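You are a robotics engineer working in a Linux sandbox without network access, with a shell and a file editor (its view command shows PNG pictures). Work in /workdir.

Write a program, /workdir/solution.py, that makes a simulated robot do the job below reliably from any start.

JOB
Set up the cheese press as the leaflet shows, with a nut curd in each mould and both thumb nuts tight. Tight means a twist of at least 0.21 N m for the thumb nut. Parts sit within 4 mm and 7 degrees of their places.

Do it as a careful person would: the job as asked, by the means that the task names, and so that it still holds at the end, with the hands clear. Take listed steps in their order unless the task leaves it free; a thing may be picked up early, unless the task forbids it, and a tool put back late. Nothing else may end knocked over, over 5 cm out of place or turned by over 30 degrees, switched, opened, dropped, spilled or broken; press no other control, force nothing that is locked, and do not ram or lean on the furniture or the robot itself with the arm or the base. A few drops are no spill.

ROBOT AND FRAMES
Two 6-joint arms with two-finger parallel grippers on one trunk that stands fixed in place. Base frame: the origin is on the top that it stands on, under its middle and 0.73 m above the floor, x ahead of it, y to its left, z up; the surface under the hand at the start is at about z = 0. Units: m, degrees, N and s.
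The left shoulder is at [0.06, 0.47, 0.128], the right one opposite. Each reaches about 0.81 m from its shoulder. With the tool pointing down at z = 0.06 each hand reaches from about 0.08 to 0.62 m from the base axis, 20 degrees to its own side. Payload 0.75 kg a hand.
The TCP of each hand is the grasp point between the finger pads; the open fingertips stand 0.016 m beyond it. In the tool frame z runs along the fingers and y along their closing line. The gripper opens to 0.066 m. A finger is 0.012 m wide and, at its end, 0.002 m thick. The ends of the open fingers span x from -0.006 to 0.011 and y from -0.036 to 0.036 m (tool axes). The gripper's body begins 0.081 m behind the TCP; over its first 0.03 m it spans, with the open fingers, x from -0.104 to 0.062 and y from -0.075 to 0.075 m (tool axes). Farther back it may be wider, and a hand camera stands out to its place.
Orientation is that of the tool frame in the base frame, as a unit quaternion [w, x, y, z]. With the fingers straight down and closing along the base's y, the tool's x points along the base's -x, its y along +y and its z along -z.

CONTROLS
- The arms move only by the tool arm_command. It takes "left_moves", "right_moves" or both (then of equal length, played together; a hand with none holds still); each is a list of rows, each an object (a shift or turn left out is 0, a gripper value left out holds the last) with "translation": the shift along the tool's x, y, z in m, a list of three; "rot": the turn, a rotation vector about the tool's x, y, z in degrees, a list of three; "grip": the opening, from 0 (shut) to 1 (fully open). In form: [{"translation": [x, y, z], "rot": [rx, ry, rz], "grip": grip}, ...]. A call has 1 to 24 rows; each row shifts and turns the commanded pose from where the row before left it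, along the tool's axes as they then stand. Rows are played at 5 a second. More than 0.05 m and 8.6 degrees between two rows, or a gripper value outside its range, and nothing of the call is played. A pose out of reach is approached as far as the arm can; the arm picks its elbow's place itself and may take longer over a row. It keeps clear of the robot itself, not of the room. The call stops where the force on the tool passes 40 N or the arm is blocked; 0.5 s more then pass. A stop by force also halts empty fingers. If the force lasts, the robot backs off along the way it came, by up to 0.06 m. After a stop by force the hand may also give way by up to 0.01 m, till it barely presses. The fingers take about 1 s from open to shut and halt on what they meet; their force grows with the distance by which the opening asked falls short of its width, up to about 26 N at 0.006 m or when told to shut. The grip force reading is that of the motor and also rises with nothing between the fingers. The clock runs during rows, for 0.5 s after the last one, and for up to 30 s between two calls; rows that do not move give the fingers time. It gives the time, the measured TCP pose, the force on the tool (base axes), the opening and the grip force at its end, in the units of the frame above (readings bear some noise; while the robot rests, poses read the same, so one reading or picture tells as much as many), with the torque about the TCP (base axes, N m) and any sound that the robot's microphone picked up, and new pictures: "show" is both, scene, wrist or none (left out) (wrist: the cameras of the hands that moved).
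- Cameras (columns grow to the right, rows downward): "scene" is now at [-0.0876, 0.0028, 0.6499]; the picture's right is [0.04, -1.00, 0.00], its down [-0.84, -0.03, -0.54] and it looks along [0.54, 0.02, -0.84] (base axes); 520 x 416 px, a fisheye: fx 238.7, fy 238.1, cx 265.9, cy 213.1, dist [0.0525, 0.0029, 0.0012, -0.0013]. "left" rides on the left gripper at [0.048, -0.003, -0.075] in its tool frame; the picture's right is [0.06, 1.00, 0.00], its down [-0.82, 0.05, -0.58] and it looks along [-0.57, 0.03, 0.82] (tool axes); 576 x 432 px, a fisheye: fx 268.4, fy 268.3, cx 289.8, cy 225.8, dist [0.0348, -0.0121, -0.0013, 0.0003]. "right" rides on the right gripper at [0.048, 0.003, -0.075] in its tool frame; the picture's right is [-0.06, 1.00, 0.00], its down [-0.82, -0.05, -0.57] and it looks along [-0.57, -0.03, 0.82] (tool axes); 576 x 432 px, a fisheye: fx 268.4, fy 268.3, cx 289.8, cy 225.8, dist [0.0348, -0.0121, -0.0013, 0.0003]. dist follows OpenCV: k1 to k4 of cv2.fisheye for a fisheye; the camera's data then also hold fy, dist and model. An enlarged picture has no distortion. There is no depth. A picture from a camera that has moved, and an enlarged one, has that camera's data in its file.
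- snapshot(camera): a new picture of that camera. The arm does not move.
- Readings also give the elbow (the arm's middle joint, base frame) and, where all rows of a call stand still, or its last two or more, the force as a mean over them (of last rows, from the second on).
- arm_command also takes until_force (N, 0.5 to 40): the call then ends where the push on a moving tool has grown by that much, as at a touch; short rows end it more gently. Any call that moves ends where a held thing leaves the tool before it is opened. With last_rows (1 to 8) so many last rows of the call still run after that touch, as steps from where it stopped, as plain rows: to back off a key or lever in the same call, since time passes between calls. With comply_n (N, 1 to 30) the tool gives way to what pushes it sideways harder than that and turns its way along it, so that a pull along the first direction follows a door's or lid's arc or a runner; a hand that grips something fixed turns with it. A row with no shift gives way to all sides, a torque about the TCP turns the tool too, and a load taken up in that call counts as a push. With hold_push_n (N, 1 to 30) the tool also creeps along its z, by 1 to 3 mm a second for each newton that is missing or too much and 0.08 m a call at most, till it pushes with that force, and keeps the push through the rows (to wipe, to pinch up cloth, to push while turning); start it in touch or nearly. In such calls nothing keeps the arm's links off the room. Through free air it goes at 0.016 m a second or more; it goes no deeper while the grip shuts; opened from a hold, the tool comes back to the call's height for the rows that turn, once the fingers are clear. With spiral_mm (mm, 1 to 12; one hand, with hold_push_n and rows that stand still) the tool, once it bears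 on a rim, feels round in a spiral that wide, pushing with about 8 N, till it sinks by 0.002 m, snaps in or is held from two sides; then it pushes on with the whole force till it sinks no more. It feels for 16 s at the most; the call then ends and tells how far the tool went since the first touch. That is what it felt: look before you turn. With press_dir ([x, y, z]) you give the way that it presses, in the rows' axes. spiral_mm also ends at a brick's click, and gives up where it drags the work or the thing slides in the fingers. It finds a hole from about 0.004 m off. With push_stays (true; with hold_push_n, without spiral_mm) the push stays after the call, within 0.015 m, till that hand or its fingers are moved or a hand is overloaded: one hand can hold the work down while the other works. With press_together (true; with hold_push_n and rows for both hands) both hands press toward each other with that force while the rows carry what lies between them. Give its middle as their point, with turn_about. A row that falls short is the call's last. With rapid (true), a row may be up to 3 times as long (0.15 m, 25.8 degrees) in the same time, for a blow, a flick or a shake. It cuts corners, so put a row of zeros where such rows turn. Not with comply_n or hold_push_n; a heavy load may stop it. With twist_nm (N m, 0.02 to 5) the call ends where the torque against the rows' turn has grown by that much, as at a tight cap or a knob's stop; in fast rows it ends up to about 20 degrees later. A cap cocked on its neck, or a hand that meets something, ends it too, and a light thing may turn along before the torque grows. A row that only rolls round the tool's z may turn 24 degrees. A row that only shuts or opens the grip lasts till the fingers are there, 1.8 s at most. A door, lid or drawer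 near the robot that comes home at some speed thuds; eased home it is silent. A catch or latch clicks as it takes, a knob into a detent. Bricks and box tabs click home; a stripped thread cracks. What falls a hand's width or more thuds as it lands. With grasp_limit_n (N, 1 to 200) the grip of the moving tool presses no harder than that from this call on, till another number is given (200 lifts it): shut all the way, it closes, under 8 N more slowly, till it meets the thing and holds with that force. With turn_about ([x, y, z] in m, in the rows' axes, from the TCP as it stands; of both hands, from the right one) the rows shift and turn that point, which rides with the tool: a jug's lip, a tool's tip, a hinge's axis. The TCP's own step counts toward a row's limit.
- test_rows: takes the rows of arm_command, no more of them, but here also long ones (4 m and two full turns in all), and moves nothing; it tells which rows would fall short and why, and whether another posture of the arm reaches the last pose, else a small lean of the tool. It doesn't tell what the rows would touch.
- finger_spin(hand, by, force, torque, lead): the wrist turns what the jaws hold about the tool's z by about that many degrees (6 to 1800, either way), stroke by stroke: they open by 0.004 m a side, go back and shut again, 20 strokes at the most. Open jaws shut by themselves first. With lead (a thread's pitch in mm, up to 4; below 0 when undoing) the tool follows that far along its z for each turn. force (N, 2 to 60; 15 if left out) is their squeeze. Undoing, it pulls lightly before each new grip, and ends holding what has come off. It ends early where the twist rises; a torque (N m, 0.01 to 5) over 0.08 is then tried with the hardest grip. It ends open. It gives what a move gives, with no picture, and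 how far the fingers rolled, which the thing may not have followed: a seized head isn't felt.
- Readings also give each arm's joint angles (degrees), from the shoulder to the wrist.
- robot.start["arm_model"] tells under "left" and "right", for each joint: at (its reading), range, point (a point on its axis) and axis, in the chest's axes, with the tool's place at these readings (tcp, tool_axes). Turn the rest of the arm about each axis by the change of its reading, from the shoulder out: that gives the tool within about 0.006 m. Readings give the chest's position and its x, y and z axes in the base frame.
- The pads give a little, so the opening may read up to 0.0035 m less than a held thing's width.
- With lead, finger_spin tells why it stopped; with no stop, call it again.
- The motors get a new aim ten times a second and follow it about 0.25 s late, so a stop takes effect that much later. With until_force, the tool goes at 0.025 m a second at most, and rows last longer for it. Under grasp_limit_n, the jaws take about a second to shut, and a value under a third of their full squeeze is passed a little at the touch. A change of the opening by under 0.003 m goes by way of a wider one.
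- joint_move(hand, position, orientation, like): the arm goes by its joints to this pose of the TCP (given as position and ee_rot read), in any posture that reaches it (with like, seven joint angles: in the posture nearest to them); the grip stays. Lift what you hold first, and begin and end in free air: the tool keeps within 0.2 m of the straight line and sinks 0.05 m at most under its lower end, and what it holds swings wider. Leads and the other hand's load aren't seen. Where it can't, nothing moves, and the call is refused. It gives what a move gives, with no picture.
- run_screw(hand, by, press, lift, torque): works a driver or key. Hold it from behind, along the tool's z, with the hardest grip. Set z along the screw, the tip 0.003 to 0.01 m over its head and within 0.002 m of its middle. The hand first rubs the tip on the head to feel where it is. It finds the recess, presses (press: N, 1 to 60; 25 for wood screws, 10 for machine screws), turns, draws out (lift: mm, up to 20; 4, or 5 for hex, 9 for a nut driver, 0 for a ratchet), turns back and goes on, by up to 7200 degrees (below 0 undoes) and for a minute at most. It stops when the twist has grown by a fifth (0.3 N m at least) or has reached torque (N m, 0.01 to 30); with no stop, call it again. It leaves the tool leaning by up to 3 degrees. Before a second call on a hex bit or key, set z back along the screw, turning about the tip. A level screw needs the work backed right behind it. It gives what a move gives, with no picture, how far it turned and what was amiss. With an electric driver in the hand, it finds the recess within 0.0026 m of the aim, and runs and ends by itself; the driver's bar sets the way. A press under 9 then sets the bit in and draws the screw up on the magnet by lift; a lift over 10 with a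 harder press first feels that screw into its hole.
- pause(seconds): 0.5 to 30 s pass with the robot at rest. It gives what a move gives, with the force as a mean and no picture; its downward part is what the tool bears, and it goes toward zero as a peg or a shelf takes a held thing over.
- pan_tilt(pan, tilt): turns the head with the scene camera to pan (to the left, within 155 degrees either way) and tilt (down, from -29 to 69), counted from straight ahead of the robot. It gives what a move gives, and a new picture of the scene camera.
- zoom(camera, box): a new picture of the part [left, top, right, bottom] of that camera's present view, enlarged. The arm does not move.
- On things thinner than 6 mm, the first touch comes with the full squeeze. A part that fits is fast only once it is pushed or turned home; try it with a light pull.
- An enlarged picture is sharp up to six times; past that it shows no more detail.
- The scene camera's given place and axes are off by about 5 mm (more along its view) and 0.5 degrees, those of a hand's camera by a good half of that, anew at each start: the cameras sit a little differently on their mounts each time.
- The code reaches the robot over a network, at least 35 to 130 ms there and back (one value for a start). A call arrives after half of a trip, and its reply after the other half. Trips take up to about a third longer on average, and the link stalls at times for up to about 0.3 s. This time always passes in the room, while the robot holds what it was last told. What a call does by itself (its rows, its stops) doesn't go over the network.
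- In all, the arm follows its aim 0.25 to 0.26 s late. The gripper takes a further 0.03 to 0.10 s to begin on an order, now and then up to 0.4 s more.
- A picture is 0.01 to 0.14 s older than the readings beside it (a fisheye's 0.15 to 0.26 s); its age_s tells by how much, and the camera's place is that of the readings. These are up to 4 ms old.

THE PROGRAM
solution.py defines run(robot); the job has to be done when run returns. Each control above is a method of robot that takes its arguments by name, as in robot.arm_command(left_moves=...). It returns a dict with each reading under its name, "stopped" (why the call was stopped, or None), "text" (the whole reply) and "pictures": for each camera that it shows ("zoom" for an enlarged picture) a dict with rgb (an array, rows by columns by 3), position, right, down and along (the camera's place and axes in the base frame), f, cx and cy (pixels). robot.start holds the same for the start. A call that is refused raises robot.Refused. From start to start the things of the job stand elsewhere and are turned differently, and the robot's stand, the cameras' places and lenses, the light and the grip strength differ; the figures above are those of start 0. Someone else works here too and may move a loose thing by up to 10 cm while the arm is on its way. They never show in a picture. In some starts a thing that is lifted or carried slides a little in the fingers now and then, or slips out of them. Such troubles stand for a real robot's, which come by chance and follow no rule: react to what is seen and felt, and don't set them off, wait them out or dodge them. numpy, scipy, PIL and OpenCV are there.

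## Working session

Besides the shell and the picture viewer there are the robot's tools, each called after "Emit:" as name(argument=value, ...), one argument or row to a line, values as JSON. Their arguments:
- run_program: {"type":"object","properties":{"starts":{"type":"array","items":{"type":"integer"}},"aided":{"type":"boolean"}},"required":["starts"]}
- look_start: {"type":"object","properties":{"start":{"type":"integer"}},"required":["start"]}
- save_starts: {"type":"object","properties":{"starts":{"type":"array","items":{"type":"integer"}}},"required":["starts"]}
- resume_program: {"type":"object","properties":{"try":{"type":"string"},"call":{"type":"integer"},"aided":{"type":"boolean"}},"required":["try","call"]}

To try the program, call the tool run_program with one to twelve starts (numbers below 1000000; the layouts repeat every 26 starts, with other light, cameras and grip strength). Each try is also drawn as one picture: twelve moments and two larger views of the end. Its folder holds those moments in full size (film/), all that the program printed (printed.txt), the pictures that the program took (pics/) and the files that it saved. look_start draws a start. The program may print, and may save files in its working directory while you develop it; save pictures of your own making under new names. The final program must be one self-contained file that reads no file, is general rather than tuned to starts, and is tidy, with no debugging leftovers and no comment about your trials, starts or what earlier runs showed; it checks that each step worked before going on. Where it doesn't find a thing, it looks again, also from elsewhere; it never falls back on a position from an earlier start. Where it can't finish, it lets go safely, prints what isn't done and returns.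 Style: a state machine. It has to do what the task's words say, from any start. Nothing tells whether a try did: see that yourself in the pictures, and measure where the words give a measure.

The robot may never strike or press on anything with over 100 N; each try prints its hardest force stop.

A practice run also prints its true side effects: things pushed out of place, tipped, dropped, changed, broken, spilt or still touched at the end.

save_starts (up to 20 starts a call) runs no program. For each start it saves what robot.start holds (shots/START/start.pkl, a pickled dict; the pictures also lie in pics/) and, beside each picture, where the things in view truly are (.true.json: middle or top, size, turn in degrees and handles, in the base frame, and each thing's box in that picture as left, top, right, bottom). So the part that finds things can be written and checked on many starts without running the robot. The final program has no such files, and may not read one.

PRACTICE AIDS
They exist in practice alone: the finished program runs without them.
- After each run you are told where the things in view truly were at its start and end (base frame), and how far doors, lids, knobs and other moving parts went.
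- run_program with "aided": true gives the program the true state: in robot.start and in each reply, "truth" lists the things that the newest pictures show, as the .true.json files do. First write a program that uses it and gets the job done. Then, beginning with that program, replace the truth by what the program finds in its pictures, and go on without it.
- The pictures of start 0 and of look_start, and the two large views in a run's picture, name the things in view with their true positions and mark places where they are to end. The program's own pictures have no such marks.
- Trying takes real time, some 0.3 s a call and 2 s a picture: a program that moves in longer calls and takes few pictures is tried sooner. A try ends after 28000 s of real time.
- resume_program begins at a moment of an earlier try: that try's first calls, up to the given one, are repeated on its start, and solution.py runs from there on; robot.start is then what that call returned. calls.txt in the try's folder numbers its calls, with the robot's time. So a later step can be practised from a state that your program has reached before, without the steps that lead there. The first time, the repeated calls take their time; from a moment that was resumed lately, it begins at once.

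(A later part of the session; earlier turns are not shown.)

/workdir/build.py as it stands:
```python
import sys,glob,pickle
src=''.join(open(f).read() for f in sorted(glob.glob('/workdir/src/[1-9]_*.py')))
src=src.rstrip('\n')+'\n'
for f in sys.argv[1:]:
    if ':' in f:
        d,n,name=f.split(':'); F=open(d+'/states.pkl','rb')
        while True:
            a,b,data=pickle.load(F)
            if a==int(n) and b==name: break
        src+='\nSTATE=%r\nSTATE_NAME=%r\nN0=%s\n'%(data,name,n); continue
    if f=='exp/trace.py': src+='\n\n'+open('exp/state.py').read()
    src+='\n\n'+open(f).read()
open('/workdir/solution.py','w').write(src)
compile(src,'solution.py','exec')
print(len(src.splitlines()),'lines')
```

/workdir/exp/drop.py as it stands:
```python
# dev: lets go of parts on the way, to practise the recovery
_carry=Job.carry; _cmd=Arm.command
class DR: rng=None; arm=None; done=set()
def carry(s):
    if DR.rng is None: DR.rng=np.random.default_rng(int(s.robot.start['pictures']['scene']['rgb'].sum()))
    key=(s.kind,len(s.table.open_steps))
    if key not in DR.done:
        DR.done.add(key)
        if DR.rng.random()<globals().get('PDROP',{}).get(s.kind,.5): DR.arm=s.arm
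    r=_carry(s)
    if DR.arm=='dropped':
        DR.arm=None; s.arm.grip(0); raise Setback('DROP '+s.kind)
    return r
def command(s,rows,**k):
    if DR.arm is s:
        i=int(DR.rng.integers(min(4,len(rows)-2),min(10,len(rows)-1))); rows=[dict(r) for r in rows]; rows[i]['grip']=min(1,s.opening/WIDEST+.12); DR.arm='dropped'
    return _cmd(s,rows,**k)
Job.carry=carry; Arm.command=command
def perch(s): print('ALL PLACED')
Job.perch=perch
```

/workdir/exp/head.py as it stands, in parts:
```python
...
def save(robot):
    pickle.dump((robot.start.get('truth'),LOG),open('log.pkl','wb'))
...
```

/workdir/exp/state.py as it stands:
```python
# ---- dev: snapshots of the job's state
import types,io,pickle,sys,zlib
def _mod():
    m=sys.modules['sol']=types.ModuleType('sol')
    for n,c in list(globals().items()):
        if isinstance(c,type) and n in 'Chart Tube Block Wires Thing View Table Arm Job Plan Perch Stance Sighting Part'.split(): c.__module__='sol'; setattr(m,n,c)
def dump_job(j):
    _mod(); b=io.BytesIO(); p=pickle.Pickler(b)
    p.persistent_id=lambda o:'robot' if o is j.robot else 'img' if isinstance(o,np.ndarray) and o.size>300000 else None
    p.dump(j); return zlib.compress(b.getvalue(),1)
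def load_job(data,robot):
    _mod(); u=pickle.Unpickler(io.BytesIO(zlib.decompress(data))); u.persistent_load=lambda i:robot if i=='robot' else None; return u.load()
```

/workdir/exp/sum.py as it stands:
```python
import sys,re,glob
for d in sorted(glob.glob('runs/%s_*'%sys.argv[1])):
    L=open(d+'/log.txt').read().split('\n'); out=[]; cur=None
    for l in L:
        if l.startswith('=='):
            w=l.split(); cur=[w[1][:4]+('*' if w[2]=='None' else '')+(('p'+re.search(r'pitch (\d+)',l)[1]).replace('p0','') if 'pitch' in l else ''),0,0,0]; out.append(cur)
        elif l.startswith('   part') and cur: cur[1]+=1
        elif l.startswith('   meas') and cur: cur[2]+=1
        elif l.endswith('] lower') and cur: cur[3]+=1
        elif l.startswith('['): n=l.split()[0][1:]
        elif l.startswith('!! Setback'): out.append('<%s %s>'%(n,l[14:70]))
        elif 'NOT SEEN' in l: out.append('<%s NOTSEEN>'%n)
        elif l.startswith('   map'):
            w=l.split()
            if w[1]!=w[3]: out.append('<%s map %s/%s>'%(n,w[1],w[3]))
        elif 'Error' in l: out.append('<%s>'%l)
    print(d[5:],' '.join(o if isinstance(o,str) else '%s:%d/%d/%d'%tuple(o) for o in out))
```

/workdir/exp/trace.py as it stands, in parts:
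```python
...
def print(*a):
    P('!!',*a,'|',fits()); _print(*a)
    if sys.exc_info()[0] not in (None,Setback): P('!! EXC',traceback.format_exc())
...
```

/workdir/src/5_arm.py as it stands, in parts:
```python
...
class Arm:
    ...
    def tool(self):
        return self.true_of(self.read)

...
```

Emit:
run_program(
  starts=[130,131,133,137],
)

```text
start 130: the program ran to its end; ended at 397 s after 278 calls; force stops 0; side effects: none; picture: runs/034_start130/film.png
truly, at the start (base frame, m): press base middle [0.244, -0.188, 0.083], turned -100.0 degrees; drain disc middle [0.209, 0.179, 0.015], turned 125.0 degrees; drain disc middle [0.31, -0.369, 0.015], turned 46.0 degrees; cheese mould middle [0.417, 0.256, 0.035], turned -14.0 degrees; cheese mould middle [0.527, -0.4, 0.025], turned 160.0 degrees; nut curd middle [0.294, 0.003, 0.024], turned -62.0 degrees; nut curd middle [0.204, -0.018, 0.024], turned -178.0 degrees; wooden follower middle [0.373, 0.183, 0.028], turned 84.0 degrees; wooden follower middle [0.207, -0.44, 0.028], turned -165.0 degrees; press spring middle [0.459, -0.044, 0.022], turned 65.0 degrees; press spring middle [0.398, -0.402, 0.022], turned 111.0 degrees; cross bar middle [0.41, -0.067, 0.016], turned 91.0 degrees; thumb nut middle [0.311, 0.247, 0.018], turned -25.0 degrees; thumb nut middle [0.34, -0.474, 0.01], turned -155.0 degrees; green prep board middle [0.342, -0.101, 0.005], turned -91.0 degrees; leaflet middle [0.624, -0.084, 0.133], turned -90.0 degrees
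truly, at the end (base frame, m): press base middle [0.225, -0.191, 0.083], turned -111.0 degrees; drain disc middle [0.24, -0.153, 0.031], turned 54.0 degrees; drain disc middle [0.21, -0.23, 0.031], turned 84.0 degrees; cheese mould middle [0.417, 0.256, 0.035], turned -14.0 degrees; cheese mould middle [0.241, -0.152, 0.051], turned 123.0 degrees; nut curd middle [0.294, 0.003, 0.024], turned -63.0 degrees; nut curd middle [0.204, -0.018, 0.024], turned -178.0 degrees; wooden follower middle [0.373, 0.183, 0.028], turned 84.0 degrees; wooden follower middle [0.207, -0.44, 0.028], turned -165.0 degrees; press spring middle [0.459, -0.044, 0.022], turned 65.0 degrees; press spring middle [0.398, -0.402, 0.022], turned 111.0 degrees; cross bar middle [0.41, -0.067, 0.016], turned 91.0 degrees; thumb nut middle [0.311, 0.247, 0.018], turned -25.0 degrees; thumb nut middle [0.34, -0.474, 0.01], turned -155.0 degrees; cream cloth middle [0.357, 0.4, 0.009], its own corners [[0.234, 0.305, 0.001], [0.241, 0.456, 0.001], [0.479, 0.501, 0.001], [0.478, 0.34, 0.001]], 43% lying open; red cloth middle [0.34, -0.614, 0.005], its own corners [[0.475, -0.544, 0.001], [0.468, -0.689, 0.001], [0.217, -0.715, 0.001], [0.21, -0.578, 0.001]], 56% lying open
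SHIFT [-28.2  51.3  -0. ]
Setback in align: the press is no longer where it was
SHIFT [-60.5  11.1  -0. ]
Setback in align: the press is no longer where it was

start 131: the program ran to its end; ended at 429 s after 316 calls; force stops 0; side effects: none; picture: runs/034_start131/film.png
truly, at the start (base frame, m): press base middle [0.347, -0.128, 0.083], turned 90.0 degrees; drain disc middle [0.385, 0.216, 0.015], turned 28.0 degrees; drain disc middle [0.45, -0.435, 0.015], turned 107.0 degrees; cheese mould middle [0.178, 0.028, 0.032], turned 0.0 degrees; cheese mould middle [0.164, -0.258, 0.03], turned -70.0 degrees; nut curd middle [0.179, 0.202, 0.021], turned 90.0 degrees; nut curd middle [0.243, -0.096, 0.024], turned -71.0 degrees; wooden follower middle [0.482, 0.007, 0.028], turned 0.0 degrees; wooden follower middle [0.289, -0.478, 0.026], turned 109.0 degrees; press spring middle [0.324, 0.198, 0.022], turned -58.0 degrees; press spring middle [0.48, -0.292, 0.022], turned -156.0 degrees; cross bar middle [0.425, -0.11, 0.016], turned -90.0 degrees; thumb nut middle [0.273, 0.248, 0.018], turned 138.0 degrees; thumb nut middle [0.546, -0.385, 0.008], turned 5.0 degrees; green prep board middle [0.35, -0.11, 0.005], turned -90.0 degrees; cream cloth middle [0.357, 0.4, 0.009], its own corners [[0.234, 0.305, 0.001], [0.241, 0.456, 0.001], [0.479, 0.501, 0.001], [0.478, 0.34, 0.001]], 43% lying open
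truly, at the end (base frame, m): press base middle [0.347, -0.128, 0.083], turned 90.0 degrees; drain disc middle [0.347, -0.087, 0.031], turned 24.0 degrees; drain disc middle [0.347, -0.169, 0.031], turned 77.0 degrees; cheese mould middle [0.178, 0.028, 0.032], turned 0.0 degrees; cheese mould middle [0.347, -0.087, 0.051], turned -10.0 degrees; nut curd middle [0.179, 0.202, 0.021], turned 90.0 degrees; nut curd middle [0.243, -0.096, 0.024], turned -71.0 degrees; wooden follower middle [0.482, 0.007, 0.028], turned 0.0 degrees; wooden follower middle [0.289, -0.478, 0.026], turned 109.0 degrees; press spring middle [0.324, 0.198, 0.022], turned -58.0 degrees; press spring middle [0.48, -0.292, 0.022], turned -156.0 degrees; cross bar middle [0.381, -0.379, 0.016], turned -30.0 degrees; thumb nut middle [0.273, 0.248, 0.018], turned 138.0 degrees; thumb nut middle [0.546, -0.385, 0.008], turned 5.0 degrees; cream cloth middle [0.357, 0.4, 0.009], its own corners [[0.234, 0.305, 0.001], [0.241, 0.456, 0.001], [0.479, 0.501, 0.001], [0.478, 0.34, 0.001]], 43% lying open; red cloth middle [0.34, -0.614, 0.005], its own corners [[0.475, -0.544, 0.001], [0.468, -0.689, 0.001], [0.217, -0.715, 0.001], [0.21, -0.578, 0.001]], 56% lying open
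SHIFT [ 51.3 -46.7   0. ]
Setback in align: the press is no longer where it was
SHIFT [  3.5 -55.2  -0. ]
Setback in align: the press is no longer where it was

start 133: the program ran to its end; ended at 351 s after 251 calls; force stops 0; side effects: none; picture: runs/034_start133/film.png
truly, at the start (base frame, m): press base middle [0.238, -0.126, 0.082], turned -170.0 degrees; drain disc middle [0.17, 0.196, 0.01], turned 22.0 degrees; drain disc middle [0.394, -0.349, 0.015], turned 82.0 degrees; cheese mould middle [0.507, 0.353, 0.031], turned -165.0 degrees; cheese mould middle [0.262, 0.021, 0.035], turned -171.0 degrees; nut curd middle [0.36, 0.223, 0.024], turned 135.0 degrees; nut curd middle [0.249, -0.387, 0.02], turned 81.0 degrees; wooden follower middle [0.394, 0.364, 0.024], turned 175.0 degrees; wooden follower middle [0.165, 0.016, 0.018], turned 149.0 degrees; press spring middle [0.171, 0.25, 0.008], turned -90.0 degrees; press spring middle [0.502, -0.08, 0.022], turned 76.0 degrees; cross bar middle [0.463, 0.083, 0.016], turned 98.0 degrees; thumb nut middle [0.286, 0.314, 0.018], turned -92.0 degrees; thumb nut middle [0.377, -0.287, 0.018], turned -122.0 degrees; green prep board middle [0.35, -0.01, 0.005], turned -90.0 degrees; leaflet middle [0.635, -0.013, 0.133], turned -90.0 degrees
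truly, at the end (base frame, m): press base middle [0.236, -0.119, 0.082], turned -163.0 degrees; drain disc middle [0.277, -0.107, 0.03], turned -143.0 degrees; drain disc middle [0.197, -0.131, 0.029], turned 70.0 degrees; cheese mould middle [0.507, 0.353, 0.031], turned -165.0 degrees; cheese mould middle [0.277, -0.107, 0.05], turned -155.0 degrees; nut curd middle [0.36, 0.223, 0.024], turned 135.0 degrees; nut curd middle [0.249, -0.387, 0.019], turned 81.0 degrees; wooden follower middle [0.394, 0.364, 0.024], turned 175.0 degrees; wooden follower middle [0.165, 0.016, 0.018], turned 149.0 degrees; press spring middle [0.171, 0.25, 0.008], turned -90.0 degrees; cross bar middle [0.463, 0.083, 0.016], turned 98.0 degrees; thumb nut middle [0.286, 0.314, 0.018], turned -92.0 degrees; thumb nut middle [0.377, -0.287, 0.018], turned -122.0 degrees; cream cloth middle [0.357, 0.5, 0.009], its own corners [[0.234, 0.405, 0.001], [0.241, 0.556, 0.001], [0.479, 0.6, 0.001], [0.478, 0.44, 0.001]], 43% lying open; red cloth middle [0.339, -0.514, 0.005], its own corners [[0.474, -0.444, 0.001], [0.467, -0.589, 0.001], [0.217, -0.615, 0.001], [0.209, -0.478, 0.001]], 56% lying open; green prep board middle [0.35, -0.01, 0.005], turned -90.0 degrees
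SHIFT [51.  76.7 -0.7]
Setback in align: the press is no longer where it was
SHIFT [-70.4  69.4   1.4]
Setback in align: the press is no longer where it was

start 137: the program ran to its end; ended at 372 s after 271 calls; force stops 2, the hardest at 47 N; side effects: none; picture: runs/034_start137/film.png
truly, at the start (base frame, m): press base middle [0.293, -0.146, 0.083], turned 41.0 degrees; drain disc middle [0.405, 0.06, 0.015], turned 45.0 degrees; drain disc middle [0.184, -0.319, 0.013], turned -155.0 degrees; cheese mould middle [0.166, 0.056, 0.03], turned 74.0 degrees; cheese mould middle [0.375, -0.37, 0.035], turned 134.0 degrees; nut curd middle [0.523, 0.184, 0.02], turned 78.0 degrees; nut curd middle [0.176, -0.39, 0.02], turned 1.0 degrees; wooden follower middle [0.324, 0.207, 0.028], turned 22.0 degrees; wooden follower middle [0.22, -0.461, 0.028], turned 168.0 degrees; press spring middle [0.405, 0.271, 0.008], turned 2.0 degrees; press spring middle [0.482, -0.327, 0.022], turned -151.0 degrees; cross bar middle [0.477, -0.127, 0.016], turned -100.0 degrees; thumb nut middle [0.178, 0.2, 0.01], turned 25.0 degrees; thumb nut middle [0.462, -0.435, 0.018], turned 69.0 degrees; red cloth middle [0.339, -0.614, 0.005], its own corners [[0.474, -0.544, 0.001], [0.467, -0.689, 0.001], [0.217, -0.715, 0.001], [0.209, -0.578, 0.001]], 56% lying open; green prep board middle [0.35, -0.11, 0.005], turned -90.0 degrees
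truly, at the end (base frame, m): press base middle [0.288, -0.125, 0.083], turned 29.0 degrees; drain disc middle [0.325, -0.105, 0.031], turned -137.0 degrees; drain disc middle [0.252, -0.146, 0.031], turned -108.0 degrees; cheese mould middle [0.166, 0.056, 0.03], turned 74.0 degrees; cheese mould middle [0.325, -0.105, 0.051], turned 103.0 degrees; nut curd middle [0.523, 0.184, 0.02], turned 78.0 degrees; nut curd middle [0.176, -0.39, 0.02], turned 1.0 degrees; wooden follower middle [0.324, 0.207, 0.028], turned 21.0 degrees; wooden follower middle [0.22, -0.461, 0.028], turned 168.0 degrees; press spring middle [0.482, -0.327, 0.022], turned -151.0 degrees; cross bar middle [0.477, -0.127, 0.016], turned -100.0 degrees; thumb nut middle [0.178, 0.2, 0.01], turned 24.0 degrees; thumb nut middle [0.462, -0.435, 0.018], turned 69.0 degrees; cream cloth middle [0.357, 0.4, 0.009], its own corners [[0.234, 0.305, 0.001], [0.241, 0.456, 0.001], [0.479, 0.5, 0.001], [0.478, 0.34, 0.001]], 43% lying open; red cloth middle [0.339, -0.614, 0.005], its own corners [[0.474, -0.544, 0.001], [0.467, -0.689, 0.001], [0.217, -0.715, 0.001], [0.209, -0.578, 0.001]], 56% lying open; green prep board middle [0.35, -0.11, 0.005], turned -90.0 degrees
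SHIFT [-24.2 -25.4   0. ]
Setback in carry: the right arm stopped in row 7 (right hand): the force on the tool passed its limit at 47 N (the readings are from after the stop); the commanded pose is now the measured one
SHIFT [ 40.9 -25.5  -0. ]
Setback in carry: the right arm stopped in row 9 (right hand): the force on the tool passed its limit at 40 N (the readings are from after the stop); the commanded pose is now the measured one
```

```bash
cd /workdir && grep -v "^def perch\|^Job.perch" exp/drop.py | sed 's/get(s.kind,.5)/get(s.kind,.3)/' > exp/drop3.py && python3 build.py exp/drop3.py exp/trace.py
```

```text
2036 lines
```

Emit:
run_program(
  starts=[132,134,135,136,138,139,141,142],
)

```text
start 132: the program ran to its end; ended at 1383 s after 1038 calls; force stops 0; side effects: none; picture: runs/035_start132/film.png
truly, at the start (base frame, m): press base middle [0.298, -0.059, 0.083], turned -91.0 degrees; drain disc middle [0.136, 0.12, 0.005], turned 21.0 degrees; drain disc middle [0.282, -0.338, 0.015], turned 115.0 degrees; cheese mould middle [0.429, 0.157, 0.035], turned 109.0 degrees; cheese mould middle [0.405, -0.407, 0.035], turned 124.0 degrees; nut curd middle [0.35, 0.226, 0.024], turned 14.0 degrees; nut curd middle [0.172, -0.125, 0.021], turned 62.0 degrees; wooden follower middle [0.282, 0.274, 0.028], turned 172.0 degrees; wooden follower middle [0.205, -0.304, 0.028], turned -14.0 degrees; press spring middle [0.289, 0.141, 0.022], turned -127.0 degrees; press spring middle [0.163, -0.016, 0.008], turned -91.0 degrees; cross bar middle [0.418, -0.062, 0.016], turned -91.0 degrees; thumb nut middle [0.497, 0.291, 0.018], turned -75.0 degrees; thumb nut middle [0.47, -0.142, 0.018], turned -3.0 degrees; green prep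 board middle [0.343, -0.06, 0.005], turned -91.0 degrees; leaflet middle [0.629, -0.019, 0.133], turned -89.0 degrees
truly, at the end (base frame, m): press base middle [0.299, -0.059, 0.083], turned -92.0 degrees; cheese mould middle [0.298, -0.1, 0.051], turned -114.0 degrees; cheese mould middle [0.3, -0.016, 0.051], turned 113.0 degrees; wooden follower middle [0.3, -0.016, 0.082], turned 169.0 degrees; wooden follower middle [0.299, -0.099, 0.082], turned -16.0 degrees; press spring middle [0.301, 0.04, 0.124], turned -137.0 degrees; press spring middle [0.296, -0.16, 0.124], turned -80.0 degrees; cross bar middle [0.298, -0.06, 0.106], turned -92.0 degrees; thumb nut middle [0.302, 0.041, 0.144], turned 172.0 degrees; thumb nut middle [0.296, -0.159, 0.144], turned 120.0 degrees; cream cloth middle [0.357, 0.45, 0.009], its own corners [[0.234, 0.355, 0.001], [0.241, 0.506, 0.001], [0.479, 0.55, 0.001], [0.478, 0.39, 0.001]], 43% lying open; red cloth middle [0.339, -0.564, 0.005], its own corners [[0.474, -0.494, 0.001], [0.467, -0.639, 0.001], [0.217, -0.665, 0.001], [0.209, -0.528, 0.001]], 56% lying open; green prep board middle [0.343, -0.06, 0.005], turned -91.0 degrees
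Setback in carry: DROP mould
Setback in reach: the follower is no longer where it was
Setback in carry: DROP nut
Setback in carry: DROP nut
The press is set up and both thumb nuts are tight.

start 134: the program ran to its end; ended at 1279 s after 876 calls; force stops 0; side effects: none; picture: runs/035_start134/film.png
truly, at the start (base frame, m): press base middle [0.305, -0.06, 0.083], turned -90.0 degrees; drain disc middle [0.204, 0.262, 0.015], turned 158.0 degrees; drain disc middle [0.271, -0.344, 0.015], turned 12.0 degrees; cheese mould middle [0.341, 0.288, 0.035], turned 168.0 degrees; cheese mould middle [0.509, -0.428, 0.03], turned -102.0 degrees; nut curd middle [0.421, 0.059, 0.024], turned 28.0 degrees; nut curd middle [0.178, -0.091, 0.021], turned -79.0 degrees; wooden follower middle [0.489, 0.228, 0.028], turned -167.0 degrees; wooden follower middle [0.191, -0.364, 0.028], turned -153.0 degrees; press spring middle [0.167, 0.027, 0.012], turned 131.0 degrees; press spring middle [0.392, -0.417, 0.022], turned -158.0 degrees; cross bar middle [0.42, -0.171, 0.016], turned -105.0 degrees; thumb nut middle [0.262, 0.106, 0.018], turned 71.0 degrees; thumb nut middle [0.242, -0.248, 0.018], turned -91.0 degrees; green prep board middle [0.35, -0.06, 0.005], turned -90.0 degrees; leaflet middle [0.623, -0.06, 0.133], turned -90.0 degrees
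truly, at the end (base frame, m): press base middle [0.306, -0.06, 0.083], turned -91.0 degrees; cheese mould middle [0.306, -0.018, 0.051], turned -63.0 degrees; cheese mould middle [0.305, -0.101, 0.051], turned -177.0 degrees; wooden follower middle [0.306, -0.017, 0.082], turned -158.0 degrees; wooden follower middle [0.304, -0.1, 0.082], turned -154.0 degrees; press spring middle [0.307, 0.039, 0.124], turned 120.0 degrees; press spring middle [0.305, -0.16, 0.124], turned -170.0 degrees; cross bar middle [0.307, -0.059, 0.106], turned -91.0 degrees; thumb nut middle [0.307, 0.04, 0.144], turned -20.0 degrees; thumb nut middle [0.305, -0.16, 0.144], turned 4.0 degrees; cream cloth middle [0.357, 0.45, 0.009], its own corners [[0.234, 0.355, 0.001], [0.241, 0.506, 0.001], [0.479, 0.551, 0.001], [0.478, 0.39, 0.001]], 43% lying open; red cloth middle [0.34, -0.564, 0.005], its own corners [[0.475, -0.494, 0.001], [0.468, -0.639, 0.001], [0.217, -0.665, 0.001], [0.21, -0.528, 0.001]], 56% lying open; green prep board middle [0.35, -0.06, 0.005], turned -90.0 degrees
Setback in carry: DROP mould
Setback in carry: DROP curd
The press is set up and both thumb nuts are tight.

start 135: the program ran to its end; ended at 1415 s after 1030 calls; force stops 0; side effects: none; picture: runs/035_start135/film.png
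truly, at the start (base frame, m): press base middle [0.305, -0.01, 0.083], turned -90.0 degrees; drain disc middle [0.192, 0.267, 0.015], turned 69.0 degrees; drain disc middle [0.194, -0.296, 0.015], turned 54.0 degrees; cheese mould middle [0.171, 0.165, 0.031], turned -23.0 degrees; cheese mould middle [0.192, -0.069, 0.035], turned -1.0 degrees; nut curd middle [0.43, 0.163, 0.024], turned -95.0 degrees; nut curd middle [0.435, -0.368, 0.024], turned 165.0 degrees; wooden follower middle [0.352, 0.294, 0.028], turned -120.0 degrees; wooden follower middle [0.281, -0.24, 0.028], turned -75.0 degrees; press spring middle [0.258, 0.363, 0.012], turned 88.0 degrees; press spring middle [0.269, -0.296, 0.022], turned 2.0 degrees; cross bar middle [0.425, -0.01, 0.016], turned -90.0 degrees; thumb nut middle [0.506, 0.329, 0.018], turned 129.0 degrees; thumb nut middle [0.491, -0.049, 0.018], turned 52.0 degrees; green prep board middle [0.35, -0.01, 0.005], turned -90.0 degrees; leaflet middle [0.623, -0.01, 0.133], turned -90.0 degrees
truly, at the end (base frame, m): press base middle [0.305, -0.01, 0.083], turned -90.0 degrees; cheese mould middle [0.305, -0.054, 0.051], turned 75.0 degrees; cheese mould middle [0.306, 0.033, 0.051], turned 25.0 degrees; wooden follower middle [0.306, 0.032, 0.082], turned -133.0 degrees; wooden follower middle [0.306, -0.054, 0.082], turned -75.0 degrees; press spring middle [0.304, 0.089, 0.124], turned 99.0 degrees; press spring middle [0.305, -0.109, 0.124], turned 1.0 degrees; cross bar middle [0.305, -0.01, 0.106], turned -90.0 degrees; thumb nut middle [0.305, 0.09, 0.144], turned 44.0 degrees; thumb nut middle [0.306, -0.11, 0.144], turned 148.0 degrees; cream cloth middle [0.357, 0.5, 0.009], its own corners [[0.234, 0.405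, 0.001], [0.241, 0.556, 0.001], [0.479, 0.601, 0.001], [0.478, 0.44, 0.001]], 43% lying open; red cloth middle [0.34, -0.514, 0.005], its own corners [[0.475, -0.444, 0.001], [0.468, -0.589, 0.001], [0.217, -0.615, 0.001], [0.21, -0.478, 0.001]], 56% lying open; green prep board middle [0.35, -0.01, 0.005], turned -90.0 degrees
Setback in carry: DROP disc
Setback in reach: the disc is no longer where it was
Setback in carry: DROP mould
Setback in carry: DROP mould
Setback in carry: DROP follower
Setback in carry: DROP bar
The press is set up and both thumb nuts are tight.

start 136: the program ran to its end; ended at 1483 s after 1053 calls; force stops 0; side effects: none; picture: runs/035_start136/film.png
truly, at the start (base frame, m): press base middle [0.283, 0.055, 0.083], turned -80.0 degrees; drain disc middle [0.179, 0.285, 0.012], turned 142.0 degrees; drain disc middle [0.178, -0.282, 0.012], turned 86.0 degrees; cheese mould middle [0.299, 0.283, 0.035], turned 89.0 degrees; cheese mould middle [0.536, -0.343, 0.03], turned -31.0 degrees; nut curd middle [0.161, 0.178, 0.014], turned -145.0 degrees; nut curd middle [0.158, -0.101, 0.014], turned 153.0 degrees; wooden follower middle [0.395, 0.152, 0.028], turned -88.0 degrees; wooden follower middle [0.43, -0.265, 0.028], turned -27.0 degrees; press spring middle [0.338, 0.369, 0.012], turned 130.0 degrees; press spring middle [0.309, -0.178, 0.022], turned -59.0 degrees; cross bar middle [0.425, -0.01, 0.016], turned -90.0 degrees; thumb nut middle [0.498, 0.325, 0.018], turned -4.0 degrees; thumb nut middle [0.347, -0.124, 0.018], turned 86.0 degrees; red cloth middle [0.339, -0.514, 0.005], its own corners [[0.474, -0.444, 0.001], [0.467, -0.589, 0.001], [0.217, -0.615, 0.001], [0.209, -0.478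, 0.001]], 56% lying open; cream cloth middle [0.357, 0.5, 0.009], its own corners [[0.234, 0.405, 0.001], [0.241, 0.556, 0.001], [0.479, 0.6, 0.001], [0.478, 0.44, 0.001]], 43% lying open
truly, at the end (base frame, m): press base middle [0.284, 0.055, 0.083], turned -81.0 degrees; cheese mould middle [0.291, 0.013, 0.051], turned 106.0 degrees; cheese mould middle [0.276, 0.098, 0.051], turned 26.0 degrees; wooden follower middle [0.276, 0.098, 0.082], turned 107.0 degrees; wooden follower middle [0.29, 0.013, 0.082], turned -17.0 degrees; press spring middle [0.266, 0.152, 0.124], turned 141.0 degrees; press spring middle [0.3, -0.044, 0.124], turned -68.0 degrees; cross bar middle [0.284, 0.055, 0.106], turned -81.0 degrees; thumb nut middle [0.267, 0.154, 0.144], turned -102.0 degrees; thumb nut middle [0.3, -0.044, 0.144], turned 60.0 degrees; cream cloth middle [0.357, 0.5, 0.009], its own corners [[0.234, 0.405, 0.001], [0.241, 0.556, 0.001], [0.479, 0.6, 0.001], [0.478, 0.44, 0.001]], 43% lying open; red cloth middle [0.339, -0.514, 0.005], its own corners [[0.474, -0.444, 0.001], [0.467, -0.589, 0.001], [0.217, -0.615, 0.001], [0.209, -0.478, 0.001]], 56% lying open; green prep board middle [0.35, -0.01, 0.005], turned -90.0 degrees
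Setback in carry: DROP disc
Setback in carry: DROP disc
Setback in carry: DROP mould
Setback in carry: DROP curd
Setback in carry: DROP follower
Setback in carry: DROP bar
The press is set up and both thumb nuts are tight.

start 138: the program ran to its end; ended at 1686 s after 1128 calls; force stops 0; side effects: none; picture: runs/035_start138/film.png
truly, at the start (base frame, m): press base middle [0.303, 0.033, 0.083], turned -90.0 degrees; drain disc middle [0.375, 0.315, 0.015], turned 100.0 degrees; drain disc middle [0.322, -0.252, 0.015], turned 57.0 degrees; cheese mould middle [0.161, 0.32, 0.03], turned 107.0 degrees; cheese mould middle [0.537, -0.282, 0.03], turned -89.0 degrees; nut curd middle [0.458, 0.405, 0.02], turned 172.0 degrees; nut curd middle [0.444, -0.262, 0.024], turned 152.0 degrees; wooden follower middle [0.465, 0.249, 0.028], turned -100.0 degrees; wooden follower middle [0.194, -0.254, 0.028], turned -124.0 degrees; press spring middle [0.379, 0.16, 0.022], turned 54.0 degrees; press spring middle [0.19, 0.024, 0.022], turned 171.0 degrees; cross bar middle [0.477, 0.015, 0.016], turned -100.0 degrees; thumb nut middle [0.354, 0.226, 0.018], turned -169.0 degrees; thumb nut middle [0.192, -0.142, 0.018], turned 55.0 degrees; green prep board middle [0.348, 0.032, 0.005], turned -90.0 degrees; leaflet middle [0.627, 0.03, 0.133], turned -91.0 degrees
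truly, at the end (base frame, m): press base middle [0.304, 0.033, 0.083], turned -91.0 degrees; cheese mould middle [0.303, -0.009, 0.051], turned 74.0 degrees; cheese mould middle [0.304, 0.075, 0.051], turned 170.0 degrees; wooden follower middle [0.303, 0.075, 0.082], turned -132.0 degrees; wooden follower middle [0.304, -0.009, 0.082], turned -125.0 degrees; press spring middle [0.305, 0.134, 0.124], turned 22.0 degrees; press spring middle [0.303, -0.067, 0.124], turned -69.0 degrees; cross bar middle [0.304, 0.033, 0.106], turned 89.0 degrees; thumb nut middle [0.306, 0.133, 0.144], turned 75.0 degrees; thumb nut middle [0.302, -0.067, 0.144], turned -151.0 degrees; red cloth middle [0.339, -0.464, 0.005], its own corners [[0.474, -0.394, 0.001], [0.467, -0.539, 0.001], [0.217, -0.565, 0.001], [0.209, -0.428, 0.001]], 56% lying open; cream cloth middle [0.357, 0.55, 0.009], its own corners [[0.234, 0.455, 0.001], [0.241, 0.606, 0.001], [0.479, 0.65, 0.001], [0.478, 0.49, 0.001]], 43% lying open; green prep board middle [0.348, 0.032, 0.005], turned -90.0 degrees
Setback in carry: DROP disc
Setback in carry: DROP mould
Setback in carry: DROP curd
Setback in carry: DROP follower
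Setback in carry: DROP bar
Setback in carry: DROP spring
Setback in reach: the right arm falls short of its aim
Setback in carry: DROP spring
The press is set up and both thumb nuts are tight.

start 139: the program ran to its end; ended at 1339 s after 975 calls; force stops 0; side effects: none; picture: runs/035_start139/film.png
truly, at the start (base frame, m): press base middle [0.252, 0.073, 0.082], turned 173.0 degrees; drain disc middle [0.31, 0.194, 0.015], turned 124.0 degrees; drain disc middle [0.427, -0.277, 0.015], turned 89.0 degrees; cheese mould middle [0.209, 0.332, 0.035], turned -171.0 degrees; cheese mould middle [0.347, -0.346, 0.035], turned 1.0 degrees; nut curd middle [0.481, 0.348, 0.024], turned 79.0 degrees; nut curd middle [0.524, -0.353, 0.02], turned 156.0 degrees; wooden follower middle [0.443, 0.221, 0.028], turned 22.0 degrees; wooden follower middle [0.169, -0.111, 0.023], turned -2.0 degrees; press spring middle [0.536, 0.233, 0.012], turned -135.0 degrees; press spring middle [0.484, -0.022, 0.022], turned 33.0 degrees; cross bar middle [0.425, -0.01, 0.016], turned -90.0 degrees; thumb nut middle [0.163, 0.236, 0.008], turned 157.0 degrees; thumb nut middle [0.343, -0.068, 0.018], turned -24.0 degrees; green prep board middle [0.35, -0.01, 0.005], turned -90.0 degrees; leaflet middle [0.623, -0.01, 0.133], turned -90.0 degrees
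truly, at the end (base frame, m): press base middle [0.253, 0.073, 0.082], turned 172.0 degrees; cheese mould middle [0.294, 0.066, 0.05], turned -149.0 degrees; cheese mould middle [0.211, 0.079, 0.049], turned 72.0 degrees; wooden follower middle [0.294, 0.066, 0.081], turned 75.0 degrees; wooden follower middle [0.211, 0.079, 0.08], turned -51.0 degrees; press spring middle [0.155, 0.086, 0.121], turned -118.0 degrees; press spring middle [0.351, 0.059, 0.124], turned 57.0 degrees; cross bar middle [0.253, 0.072, 0.105], turned 172.0 degrees; thumb nut middle [0.154, 0.086, 0.141], turned 144.0 degrees; thumb nut middle [0.352, 0.059, 0.144], turned -1.0 degrees; cream cloth middle [0.357, 0.5, 0.009], its own corners [[0.234, 0.405, 0.001], [0.241, 0.556, 0.001], [0.479, 0.601, 0.001], [0.478, 0.44, 0.001]], 43% lying open; red cloth middle [0.34, -0.514, 0.005], its own corners [[0.475, -0.444, 0.001], [0.468, -0.589, 0.001], [0.217, -0.615, 0.001], [0.21, -0.478, 0.001]], 56% lying open; green prep board middle [0.35, -0.01, 0.005], turned -90.0 degrees
Setback in carry: DROP disc
Setback in carry: DROP curd
Setback in carry: DROP follower
Setback in carry: DROP bar
The press is set up and both thumb nuts are tight.

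start 141: the program ran to its end; ended at 1456 s after 989 calls; force stops 0; side effects: none; picture: runs/035_start141/film.png
truly, at the start (base frame, m): press base middle [0.305, 0.04, 0.083], turned -90.0 degrees; drain disc middle [0.29, 0.281, 0.015], turned -50.0 degrees; drain disc middle [0.146, -0.271, 0.005], turned -171.0 degrees; cheese mould middle [0.445, 0.303, 0.035], turned 66.0 degrees; cheese mould middle [0.516, -0.32, 0.03], turned 175.0 degrees; nut curd middle [0.177, 0.237, 0.02], turned 94.0 degrees; nut curd middle [0.179, -0.155, 0.021], turned 88.0 degrees; wooden follower middle [0.169, 0.158, 0.023], turned -24.0 degrees; wooden follower middle [0.18, 0.013, 0.025], turned -172.0 degrees; press spring middle [0.319, 0.222, 0.022], turned -163.0 degrees; press spring middle [0.242, -0.292, 0.022], turned -153.0 degrees; cross bar middle [0.441, 0.055, 0.016], turned -73.0 degrees; thumb nut middle [0.201, 0.357, 0.018], turned -22.0 degrees; thumb nut middle [0.306, -0.306, 0.018], turned 173.0 degrees; green prep board middle [0.35, 0.04, 0.005], turned -90.0 degrees; cream cloth middle [0.357, 0.55, 0.009], its own corners [[0.234, 0.455, 0.001], [0.241, 0.606, 0.001], [0.479, 0.651, 0.001], [0.478, 0.49, 0.001]], 43% lying open
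truly, at the end (base frame, m): press base middle [0.305, 0.04, 0.083], turned -90.0 degrees; cheese mould middle [0.305, -0.004, 0.051], turned 86.0 degrees; cheese mould middle [0.306, 0.081, 0.051], turned -102.0 degrees; wooden follower middle [0.306, 0.08, 0.082], turned -74.0 degrees; wooden follower middle [0.304, -0.003, 0.082], turned -83.0 degrees; press spring middle [0.306, 0.141, 0.124], turned -176.0 degrees; press spring middle [0.305, -0.059, 0.124], turned -163.0 degrees; cross bar middle [0.305, 0.04, 0.106], turned -90.0 degrees; thumb nut middle [0.306, 0.14, 0.144], turned -135.0 degrees; thumb nut middle [0.305, -0.06, 0.144], turned -32.0 degrees; red cloth middle [0.34, -0.464, 0.005], its own corners [[0.475, -0.394, 0.001], [0.468, -0.539, 0.001], [0.217, -0.565, 0.001], [0.21, -0.428, 0.001]], 56% lying open; cream cloth middle [0.357, 0.55, 0.009], its own corners [[0.234, 0.455, 0.001], [0.241, 0.606, 0.001], [0.479, 0.651, 0.001], [0.478, 0.49, 0.001]], 43% lying open; green prep board middle [0.35, 0.04, 0.005], turned -90.0 degrees
Setback in carry: DROP disc
Setback in carry: DROP mould
Setback in carry: DROP curd
Setback in carry: DROP nut
Setback in carry: DROP nut
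The press is set up and both thumb nuts are tight.

start 142: the program ran to its end; ended at 1721 s after 967 calls; force stops 0; side effects: press nut is still touched; picture: runs/035_start142/film.png
truly, at the start (base frame, m): press base middle [0.305, -0.11, 0.083], turned -90.0 degrees; drain disc middle [0.141, -0.016, 0.005], turned -54.0 degrees; drain disc middle [0.416, -0.442, 0.015], turned -10.0 degrees; cheese mould middle [0.537, 0.207, 0.03], turned -17.0 degrees; cheese mould middle [0.375, -0.314, 0.035], turned -5.0 degrees; nut curd middle [0.273, 0.227, 0.024], turned -33.0 degrees; nut curd middle [0.217, -0.006, 0.024], turned -101.0 degrees; wooden follower middle [0.425, 0.054, 0.028], turned 79.0 degrees; wooden follower middle [0.326, -0.396, 0.028], turned 117.0 degrees; press spring middle [0.301, 0.113, 0.022], turned 27.0 degrees; press spring middle [0.177, -0.309, 0.012], turned 36.0 degrees; cross bar middle [0.425, -0.11, 0.016], turned -90.0 degrees; thumb nut middle [0.378, 0.185, 0.018], turned -173.0 degrees; thumb nut middle [0.217, -0.163, 0.018], turned -74.0 degrees; green prep board middle [0.35, -0.11, 0.005], turned -90.0 degrees; leaflet middle [0.632, -0.114, 0.133], turned -91.0 degrees
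truly, at the end (base frame, m): press base middle [0.305, -0.11, 0.083], turned -90.0 degrees; cheese mould middle [0.306, -0.151, 0.051], turned -157.0 degrees; cheese mould middle [0.307, -0.069, 0.051], turned 9.0 degrees; wooden follower middle [0.307, -0.07, 0.082], turned -62.0 degrees; wooden follower middle [0.306, -0.151, 0.082], turned 134.0 degrees; press spring middle [0.305, -0.011, 0.124], turned -43.0 degrees; press spring middle [0.305, -0.209, 0.124], turned 19.0 degrees; cross bar middle [0.305, -0.11, 0.106], turned -90.0 degrees; thumb nut middle [0.305, -0.01, 0.151], turned -161.0 degrees; thumb nut middle [0.058, 0.001, 0.016], turned 53.0 degrees; cream cloth middle [0.357, 0.4, 0.009], its own corners [[0.234, 0.305, 0.001], [0.241, 0.456, 0.001], [0.479, 0.5, 0.001], [0.478, 0.34, 0.001]], 43% lying open; red cloth middle [0.339, -0.614, 0.005], its own corners [[0.474, -0.544, 0.001], [0.467, -0.689, 0.001], [0.217, -0.715, 0.001], [0.209, -0.578, 0.001]], 56% lying open; green prep board middle [0.35, -0.11, 0.005], turned -90.0 degrees; leaflet middle [0.632, -0.114, 0.133], turned -91.0 degrees
Setback in carry: DROP disc
Setback in carry: DROP mould
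Setback in carry: DROP follower
Setback in carry: DROP nut
Setback in prepare: there is no way to take a nut to the press
Setback in prepare: there is no way to take a nut to the press
Setback in prepare: there is no way to take a nut to the press
Setback in search: no nut is to be seen
Setback in prepare: there is no way to take a nut to the press
Not done: 1 x nut to be put on the press; 2 x nut to be tightened
```

```bash
cd /workdir && cat > exp/tw.sh <<'EOF'
for d in runs/$1_start*; do echo -n "${d#runs/} "; grep -B1 "leave" $d/log.txt | grep stroke | tail -2 | sed -E 's/tool.*//; s/\/[0-9]+//g; s/0\././g' | python3 -c "
import sys
print(' | '.join(' '.join(l.split()[-8:-1]) for l in sys.stdin))"; done
EOF
bash exp/tw.sh 035; python3 exp/sum.py 035 | sed -E 's/ [a-z*]+(p[0-9]+)?:[345]\/[24]\/1//g; s/ perc:[045]\/0\/0//g; s/<[0-9]+ NOTSEEN>//g' | cut -c1-600; grep -B12 -A3 "falls short" runs/035_start138/log.txt | cut -c1-250
```

```text
035_start132 18:.09 18:.17 17:.29 7:.31 6:.28 6:.39 3:.41 | 11:.27 7:.26 7:.29 6:.30 6:.29 6:.33 4:.38
035_start134 18:.14 18:.23 12:.34 5:.25 5:.24 10:.38 3:.43 | 6:.25 8:.32 5:.29 5:.30 6:.31 5:.35 4:.34
035_start135 stroke 966 18:.16 15:.18 13:.29 6:.33 4:.37 | 13:.26 7:.24 7:.26 7:.33 4:.30 4:.32 4:.35
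035_start136 stroke 989 18:.11 18:.27 7:.29 6:.36 3:.35 | 9:.24 9:.27 7:.26 7:.27 7:.34 4:.35 3:.34
035_start138 1070 18:.07 18:.12 18:.30 6:.29 6:.42 2:.40 | 15:.21 13:.25 9:.25 9:.27 7:.33 5:.37 3:.32
035_start139 18:.08 18:.05 18:.12 18:.22 11:.32 5:.36 3:.40 | 7:.28 6:.27 6:.30 5:.28 5:.36 3:.31 3:.31
035_start141 stroke 926 18:.09 18:.17 16:.31 5:.38 3:.37 | 6:.26 6:.27 6:.24 6:.29 5:.32 4:.28 4:.36
035_start142 
035_start132 moulp15:4/0/0 <146 carry: DROP mould | >   foll:0/0/0 <346 reach: the follower is no longer where it was | all:0.59> bar:4/4/2 nut:4/0/0 <714 carry: DROP nut | >  nut:4/0/0 <798 carry: DROP nut | >  nut:8/2/1
035_start134 moul:4/0/0 <112 carry: DROP mould | >  curd:4/0/0 <239 carry: DROP curd | >  nut:9/2/1
035_start135 disc:4/0/0 <67 carry: DROP disc | >  disc:1/0/0 <88 reach: the disc is no longer where it was | all:0.40/278>  moul:4/0/0 <163 carry: DROP mould | >   moulp15:4/0/0 <243 carry: DROP mould | >  foll:4/0/0 <412 carry: DROP follower | >   bar:5/0/0 <533 carry: DROP bar | >  bar:4/6/2 nutp15:8/2/1
035_start136 disc:4/0/0 <26 carry: DROP disc | >  disc:4/6/1  discp15:4/0/0 <114 carry: DROP disc | >  moul:4/0/0 <191 carry: DROP mould | >  curd:4/0/0 <353 carry: DROP curd | >  foll:4/0/0 <428 carry: DROP follower | >   barp15:5/0/0 <566 carry: DROP bar | >  barp15:4/6/2 nut:10/2/1
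035_start138 disc:4/0/0 <25 carry: DROP disc | >   moulp15:5/0/0 <189 carry: DROP mould | >  moul*p45:6/2/1   curd:4/0/0 <402 carry: DROP curd | >  foll:5/0/0 <520 carry: DROP follower | >  barp15:3/0/0 <605 carry: DROP bar | >  spri:4/0/0 <699 carry: DROP spring | >   sprip45:0/0/0 <768 reach: the right arm falls short of its aim | >  sprip45:4/0/0 <802 carry: DROP spring | >  nut:9/2/1
035_start139 disc:4/0/0 <25 carry: DROP disc | >  curd:4/0/0 <235 carry: DROP curd | >  foll:4/0/0 <353 carry: DROP follower | >   barp15:4/0/0 <484 carry: DROP bar | >  nutp15:8/2/1
035_start141 disc:4/0/0 <25 carry: DROP disc | >  moulp15:4/0/0 <191 carry: DROP mould | >  curd:5/0/0 <312 carry: DROP curd | >  bar:5/4/2 nut:4/0/0 <671 carry: DROP nut | >  nut:4/0/0 <741 carry: DROP nut | >  nut:9/4/1
035_start142 disc:4/0/0 <25 carry: DROP disc | >  moul:4/0/0 <143 carry: DROP mould | >  moul*p15:6/2/1 foll:4/0/0 <389 carry: DROP follower | >  follp15:5/8/3 nut:4/0/0 <723 carry: DROP nut | >   <772 prepare: there is no way to take a nut to the press | nu>  <786 map 0/1>  <797 prepare: there is no way to take a nut to the press | nu>  <815 map 0/1>  <826 prepare: there is no way to take a nut to the press | nu>  <844 map 0/1>  <855 map 0/1>  <855 map 0/1>  <855 map 0/1>  <855 map 0/1>  <855 map 0/1>  <855 map 0/1>  <855 map 0/1>  <855 map 0/1>  <855 map 0/1>  <855 map 0/1>  <855 map 0/1> <8
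      lower rel [-0.8 -1.2  6.9] tilt [-0.2  0.1] F [3.6, -3.7, 4.6]
      lower rel [-1.1 -1.   4. ] tilt [-0.3 -0. ] F [1.7, -2.5, 3.5]
      lower rel [-1.1 -1.1  2.1] tilt [-0.3 -0. ] F [1.8, -2.8, 3.2]
   end 753 rel [-1.4 -1.4  1.8] tilt [1.3 1.1] held [ 0.7  0.5 27.7] all:0.77/235[0.1,0.,0.2] spring:0.57/37[0.,-0.,-0.2] spring:0.63/24[0.1,0.,-5.3]
[753 1128s] release
[754 1130s] leave
[755 1132s] survey
   seat {('spring', 1), ('spring', -1)} NOT SEEN {('spring', -1)} base:0.78/380[-0.,,0.1,-0.,] spring:76/48 c68 spring:15/48 c09 follower:79/37 c76 curd:00/0 c50 mould:74/137 c99 disc:00/0 c50 [('c1', 41.2, 0.4, 26.0), ('m1', 42.1, 0.5, 16.0), ('d1',
   map 3 of 3 []
== spring ('spring', -1) right cost 20.6 at [155.   69.9   8.1] tilt 90 pitch 45 x -8 spot None
[768 1139s] reach
      TEXT 771 arm_command ["right hand out of reach, approached as far as the arm can: row 14 (row 14: the arm would meet the robot's body; short by 0.022 m and 3.0 degrees)"]
!! Setback in reach: the right arm falls short of its aim | 
[771 1157s] recover
[775 1162s] survey
   seat {('spring', -1)} NOT SEEN {('spring', -1)} base:0.77/380[0.,0.,-0.] spring:76/48 c73 spring:16/49 c09 follower:79/37 c78 curd:00/0 c50 mould:74/137 c99 disc:00/0 c50 [('c1', 41.2, 0.4, 26.0), ('m1', 42.0, 0.6, 16.0), ('d1', 42.2, 0.4, 16.0)]
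```

```bash
cd /workdir && ls runs/035_start142/film | tail -4; python3 - <<'EOF'
from PIL import Image
im=Image.open('/workdir/runs/035_start142/film.png'); print(im.size)
im.thumbnail((1300,1300)); im.save('/workdir/v/a.png')
EOF
```

```text
08_1011s.png
09_1170s.png
10_1487s.png
11_1721s.png
(1280, 1000)
```

View /workdir/v/a.png

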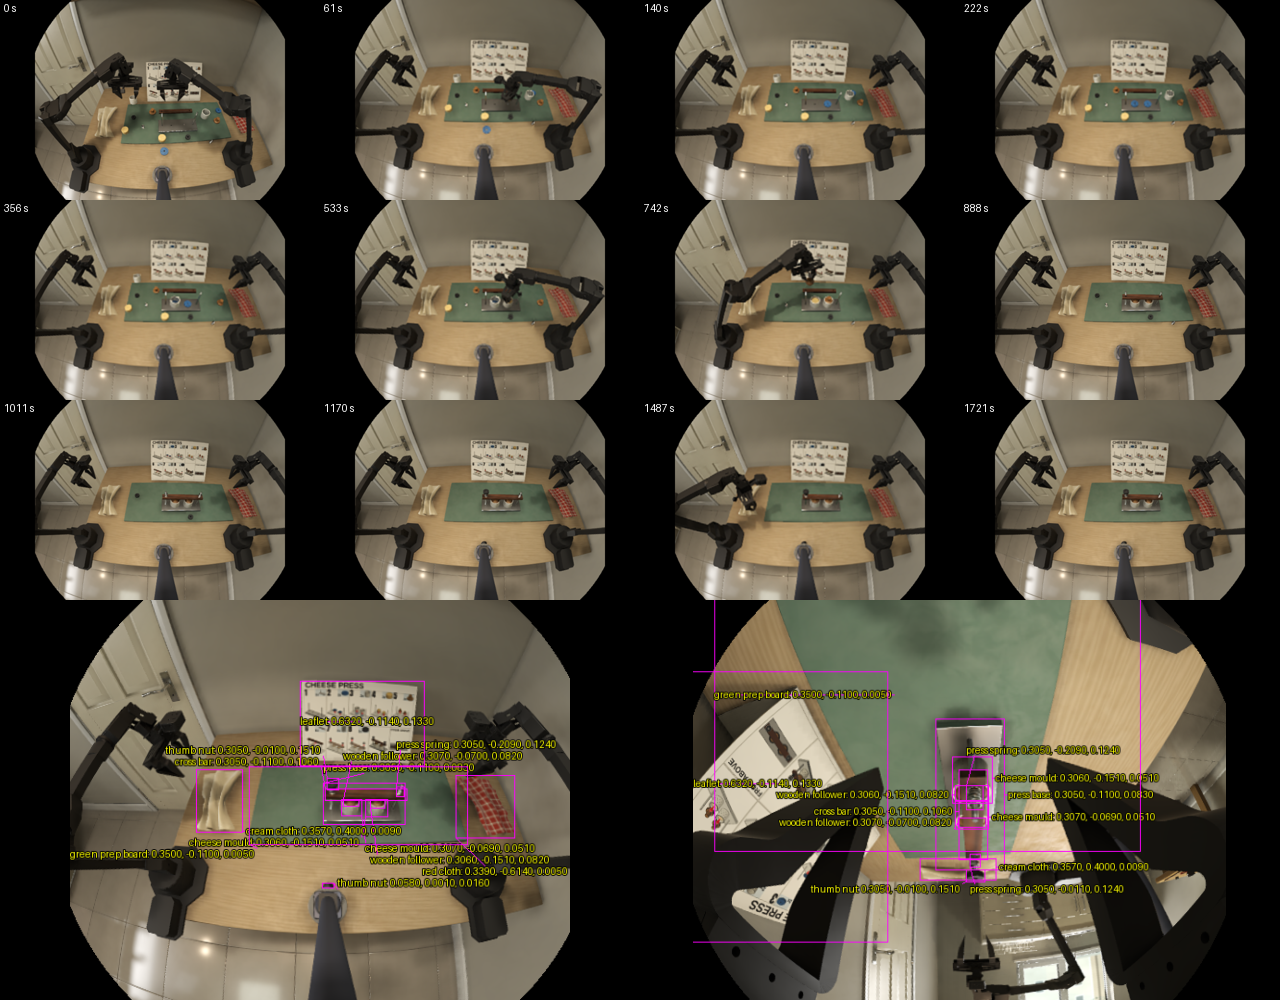

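```bash
cd /workdir && python3 build.py && tail -5 solution.py && cp solution.py /tmp/clean_036.py
```

```text
1906 lines
        self.seat = arm.load[0].pose @ inverse(fit.motion @ bar.pose) @ table.seat(self.plan.step)


def run(robot):
    Job(robot).run()
```

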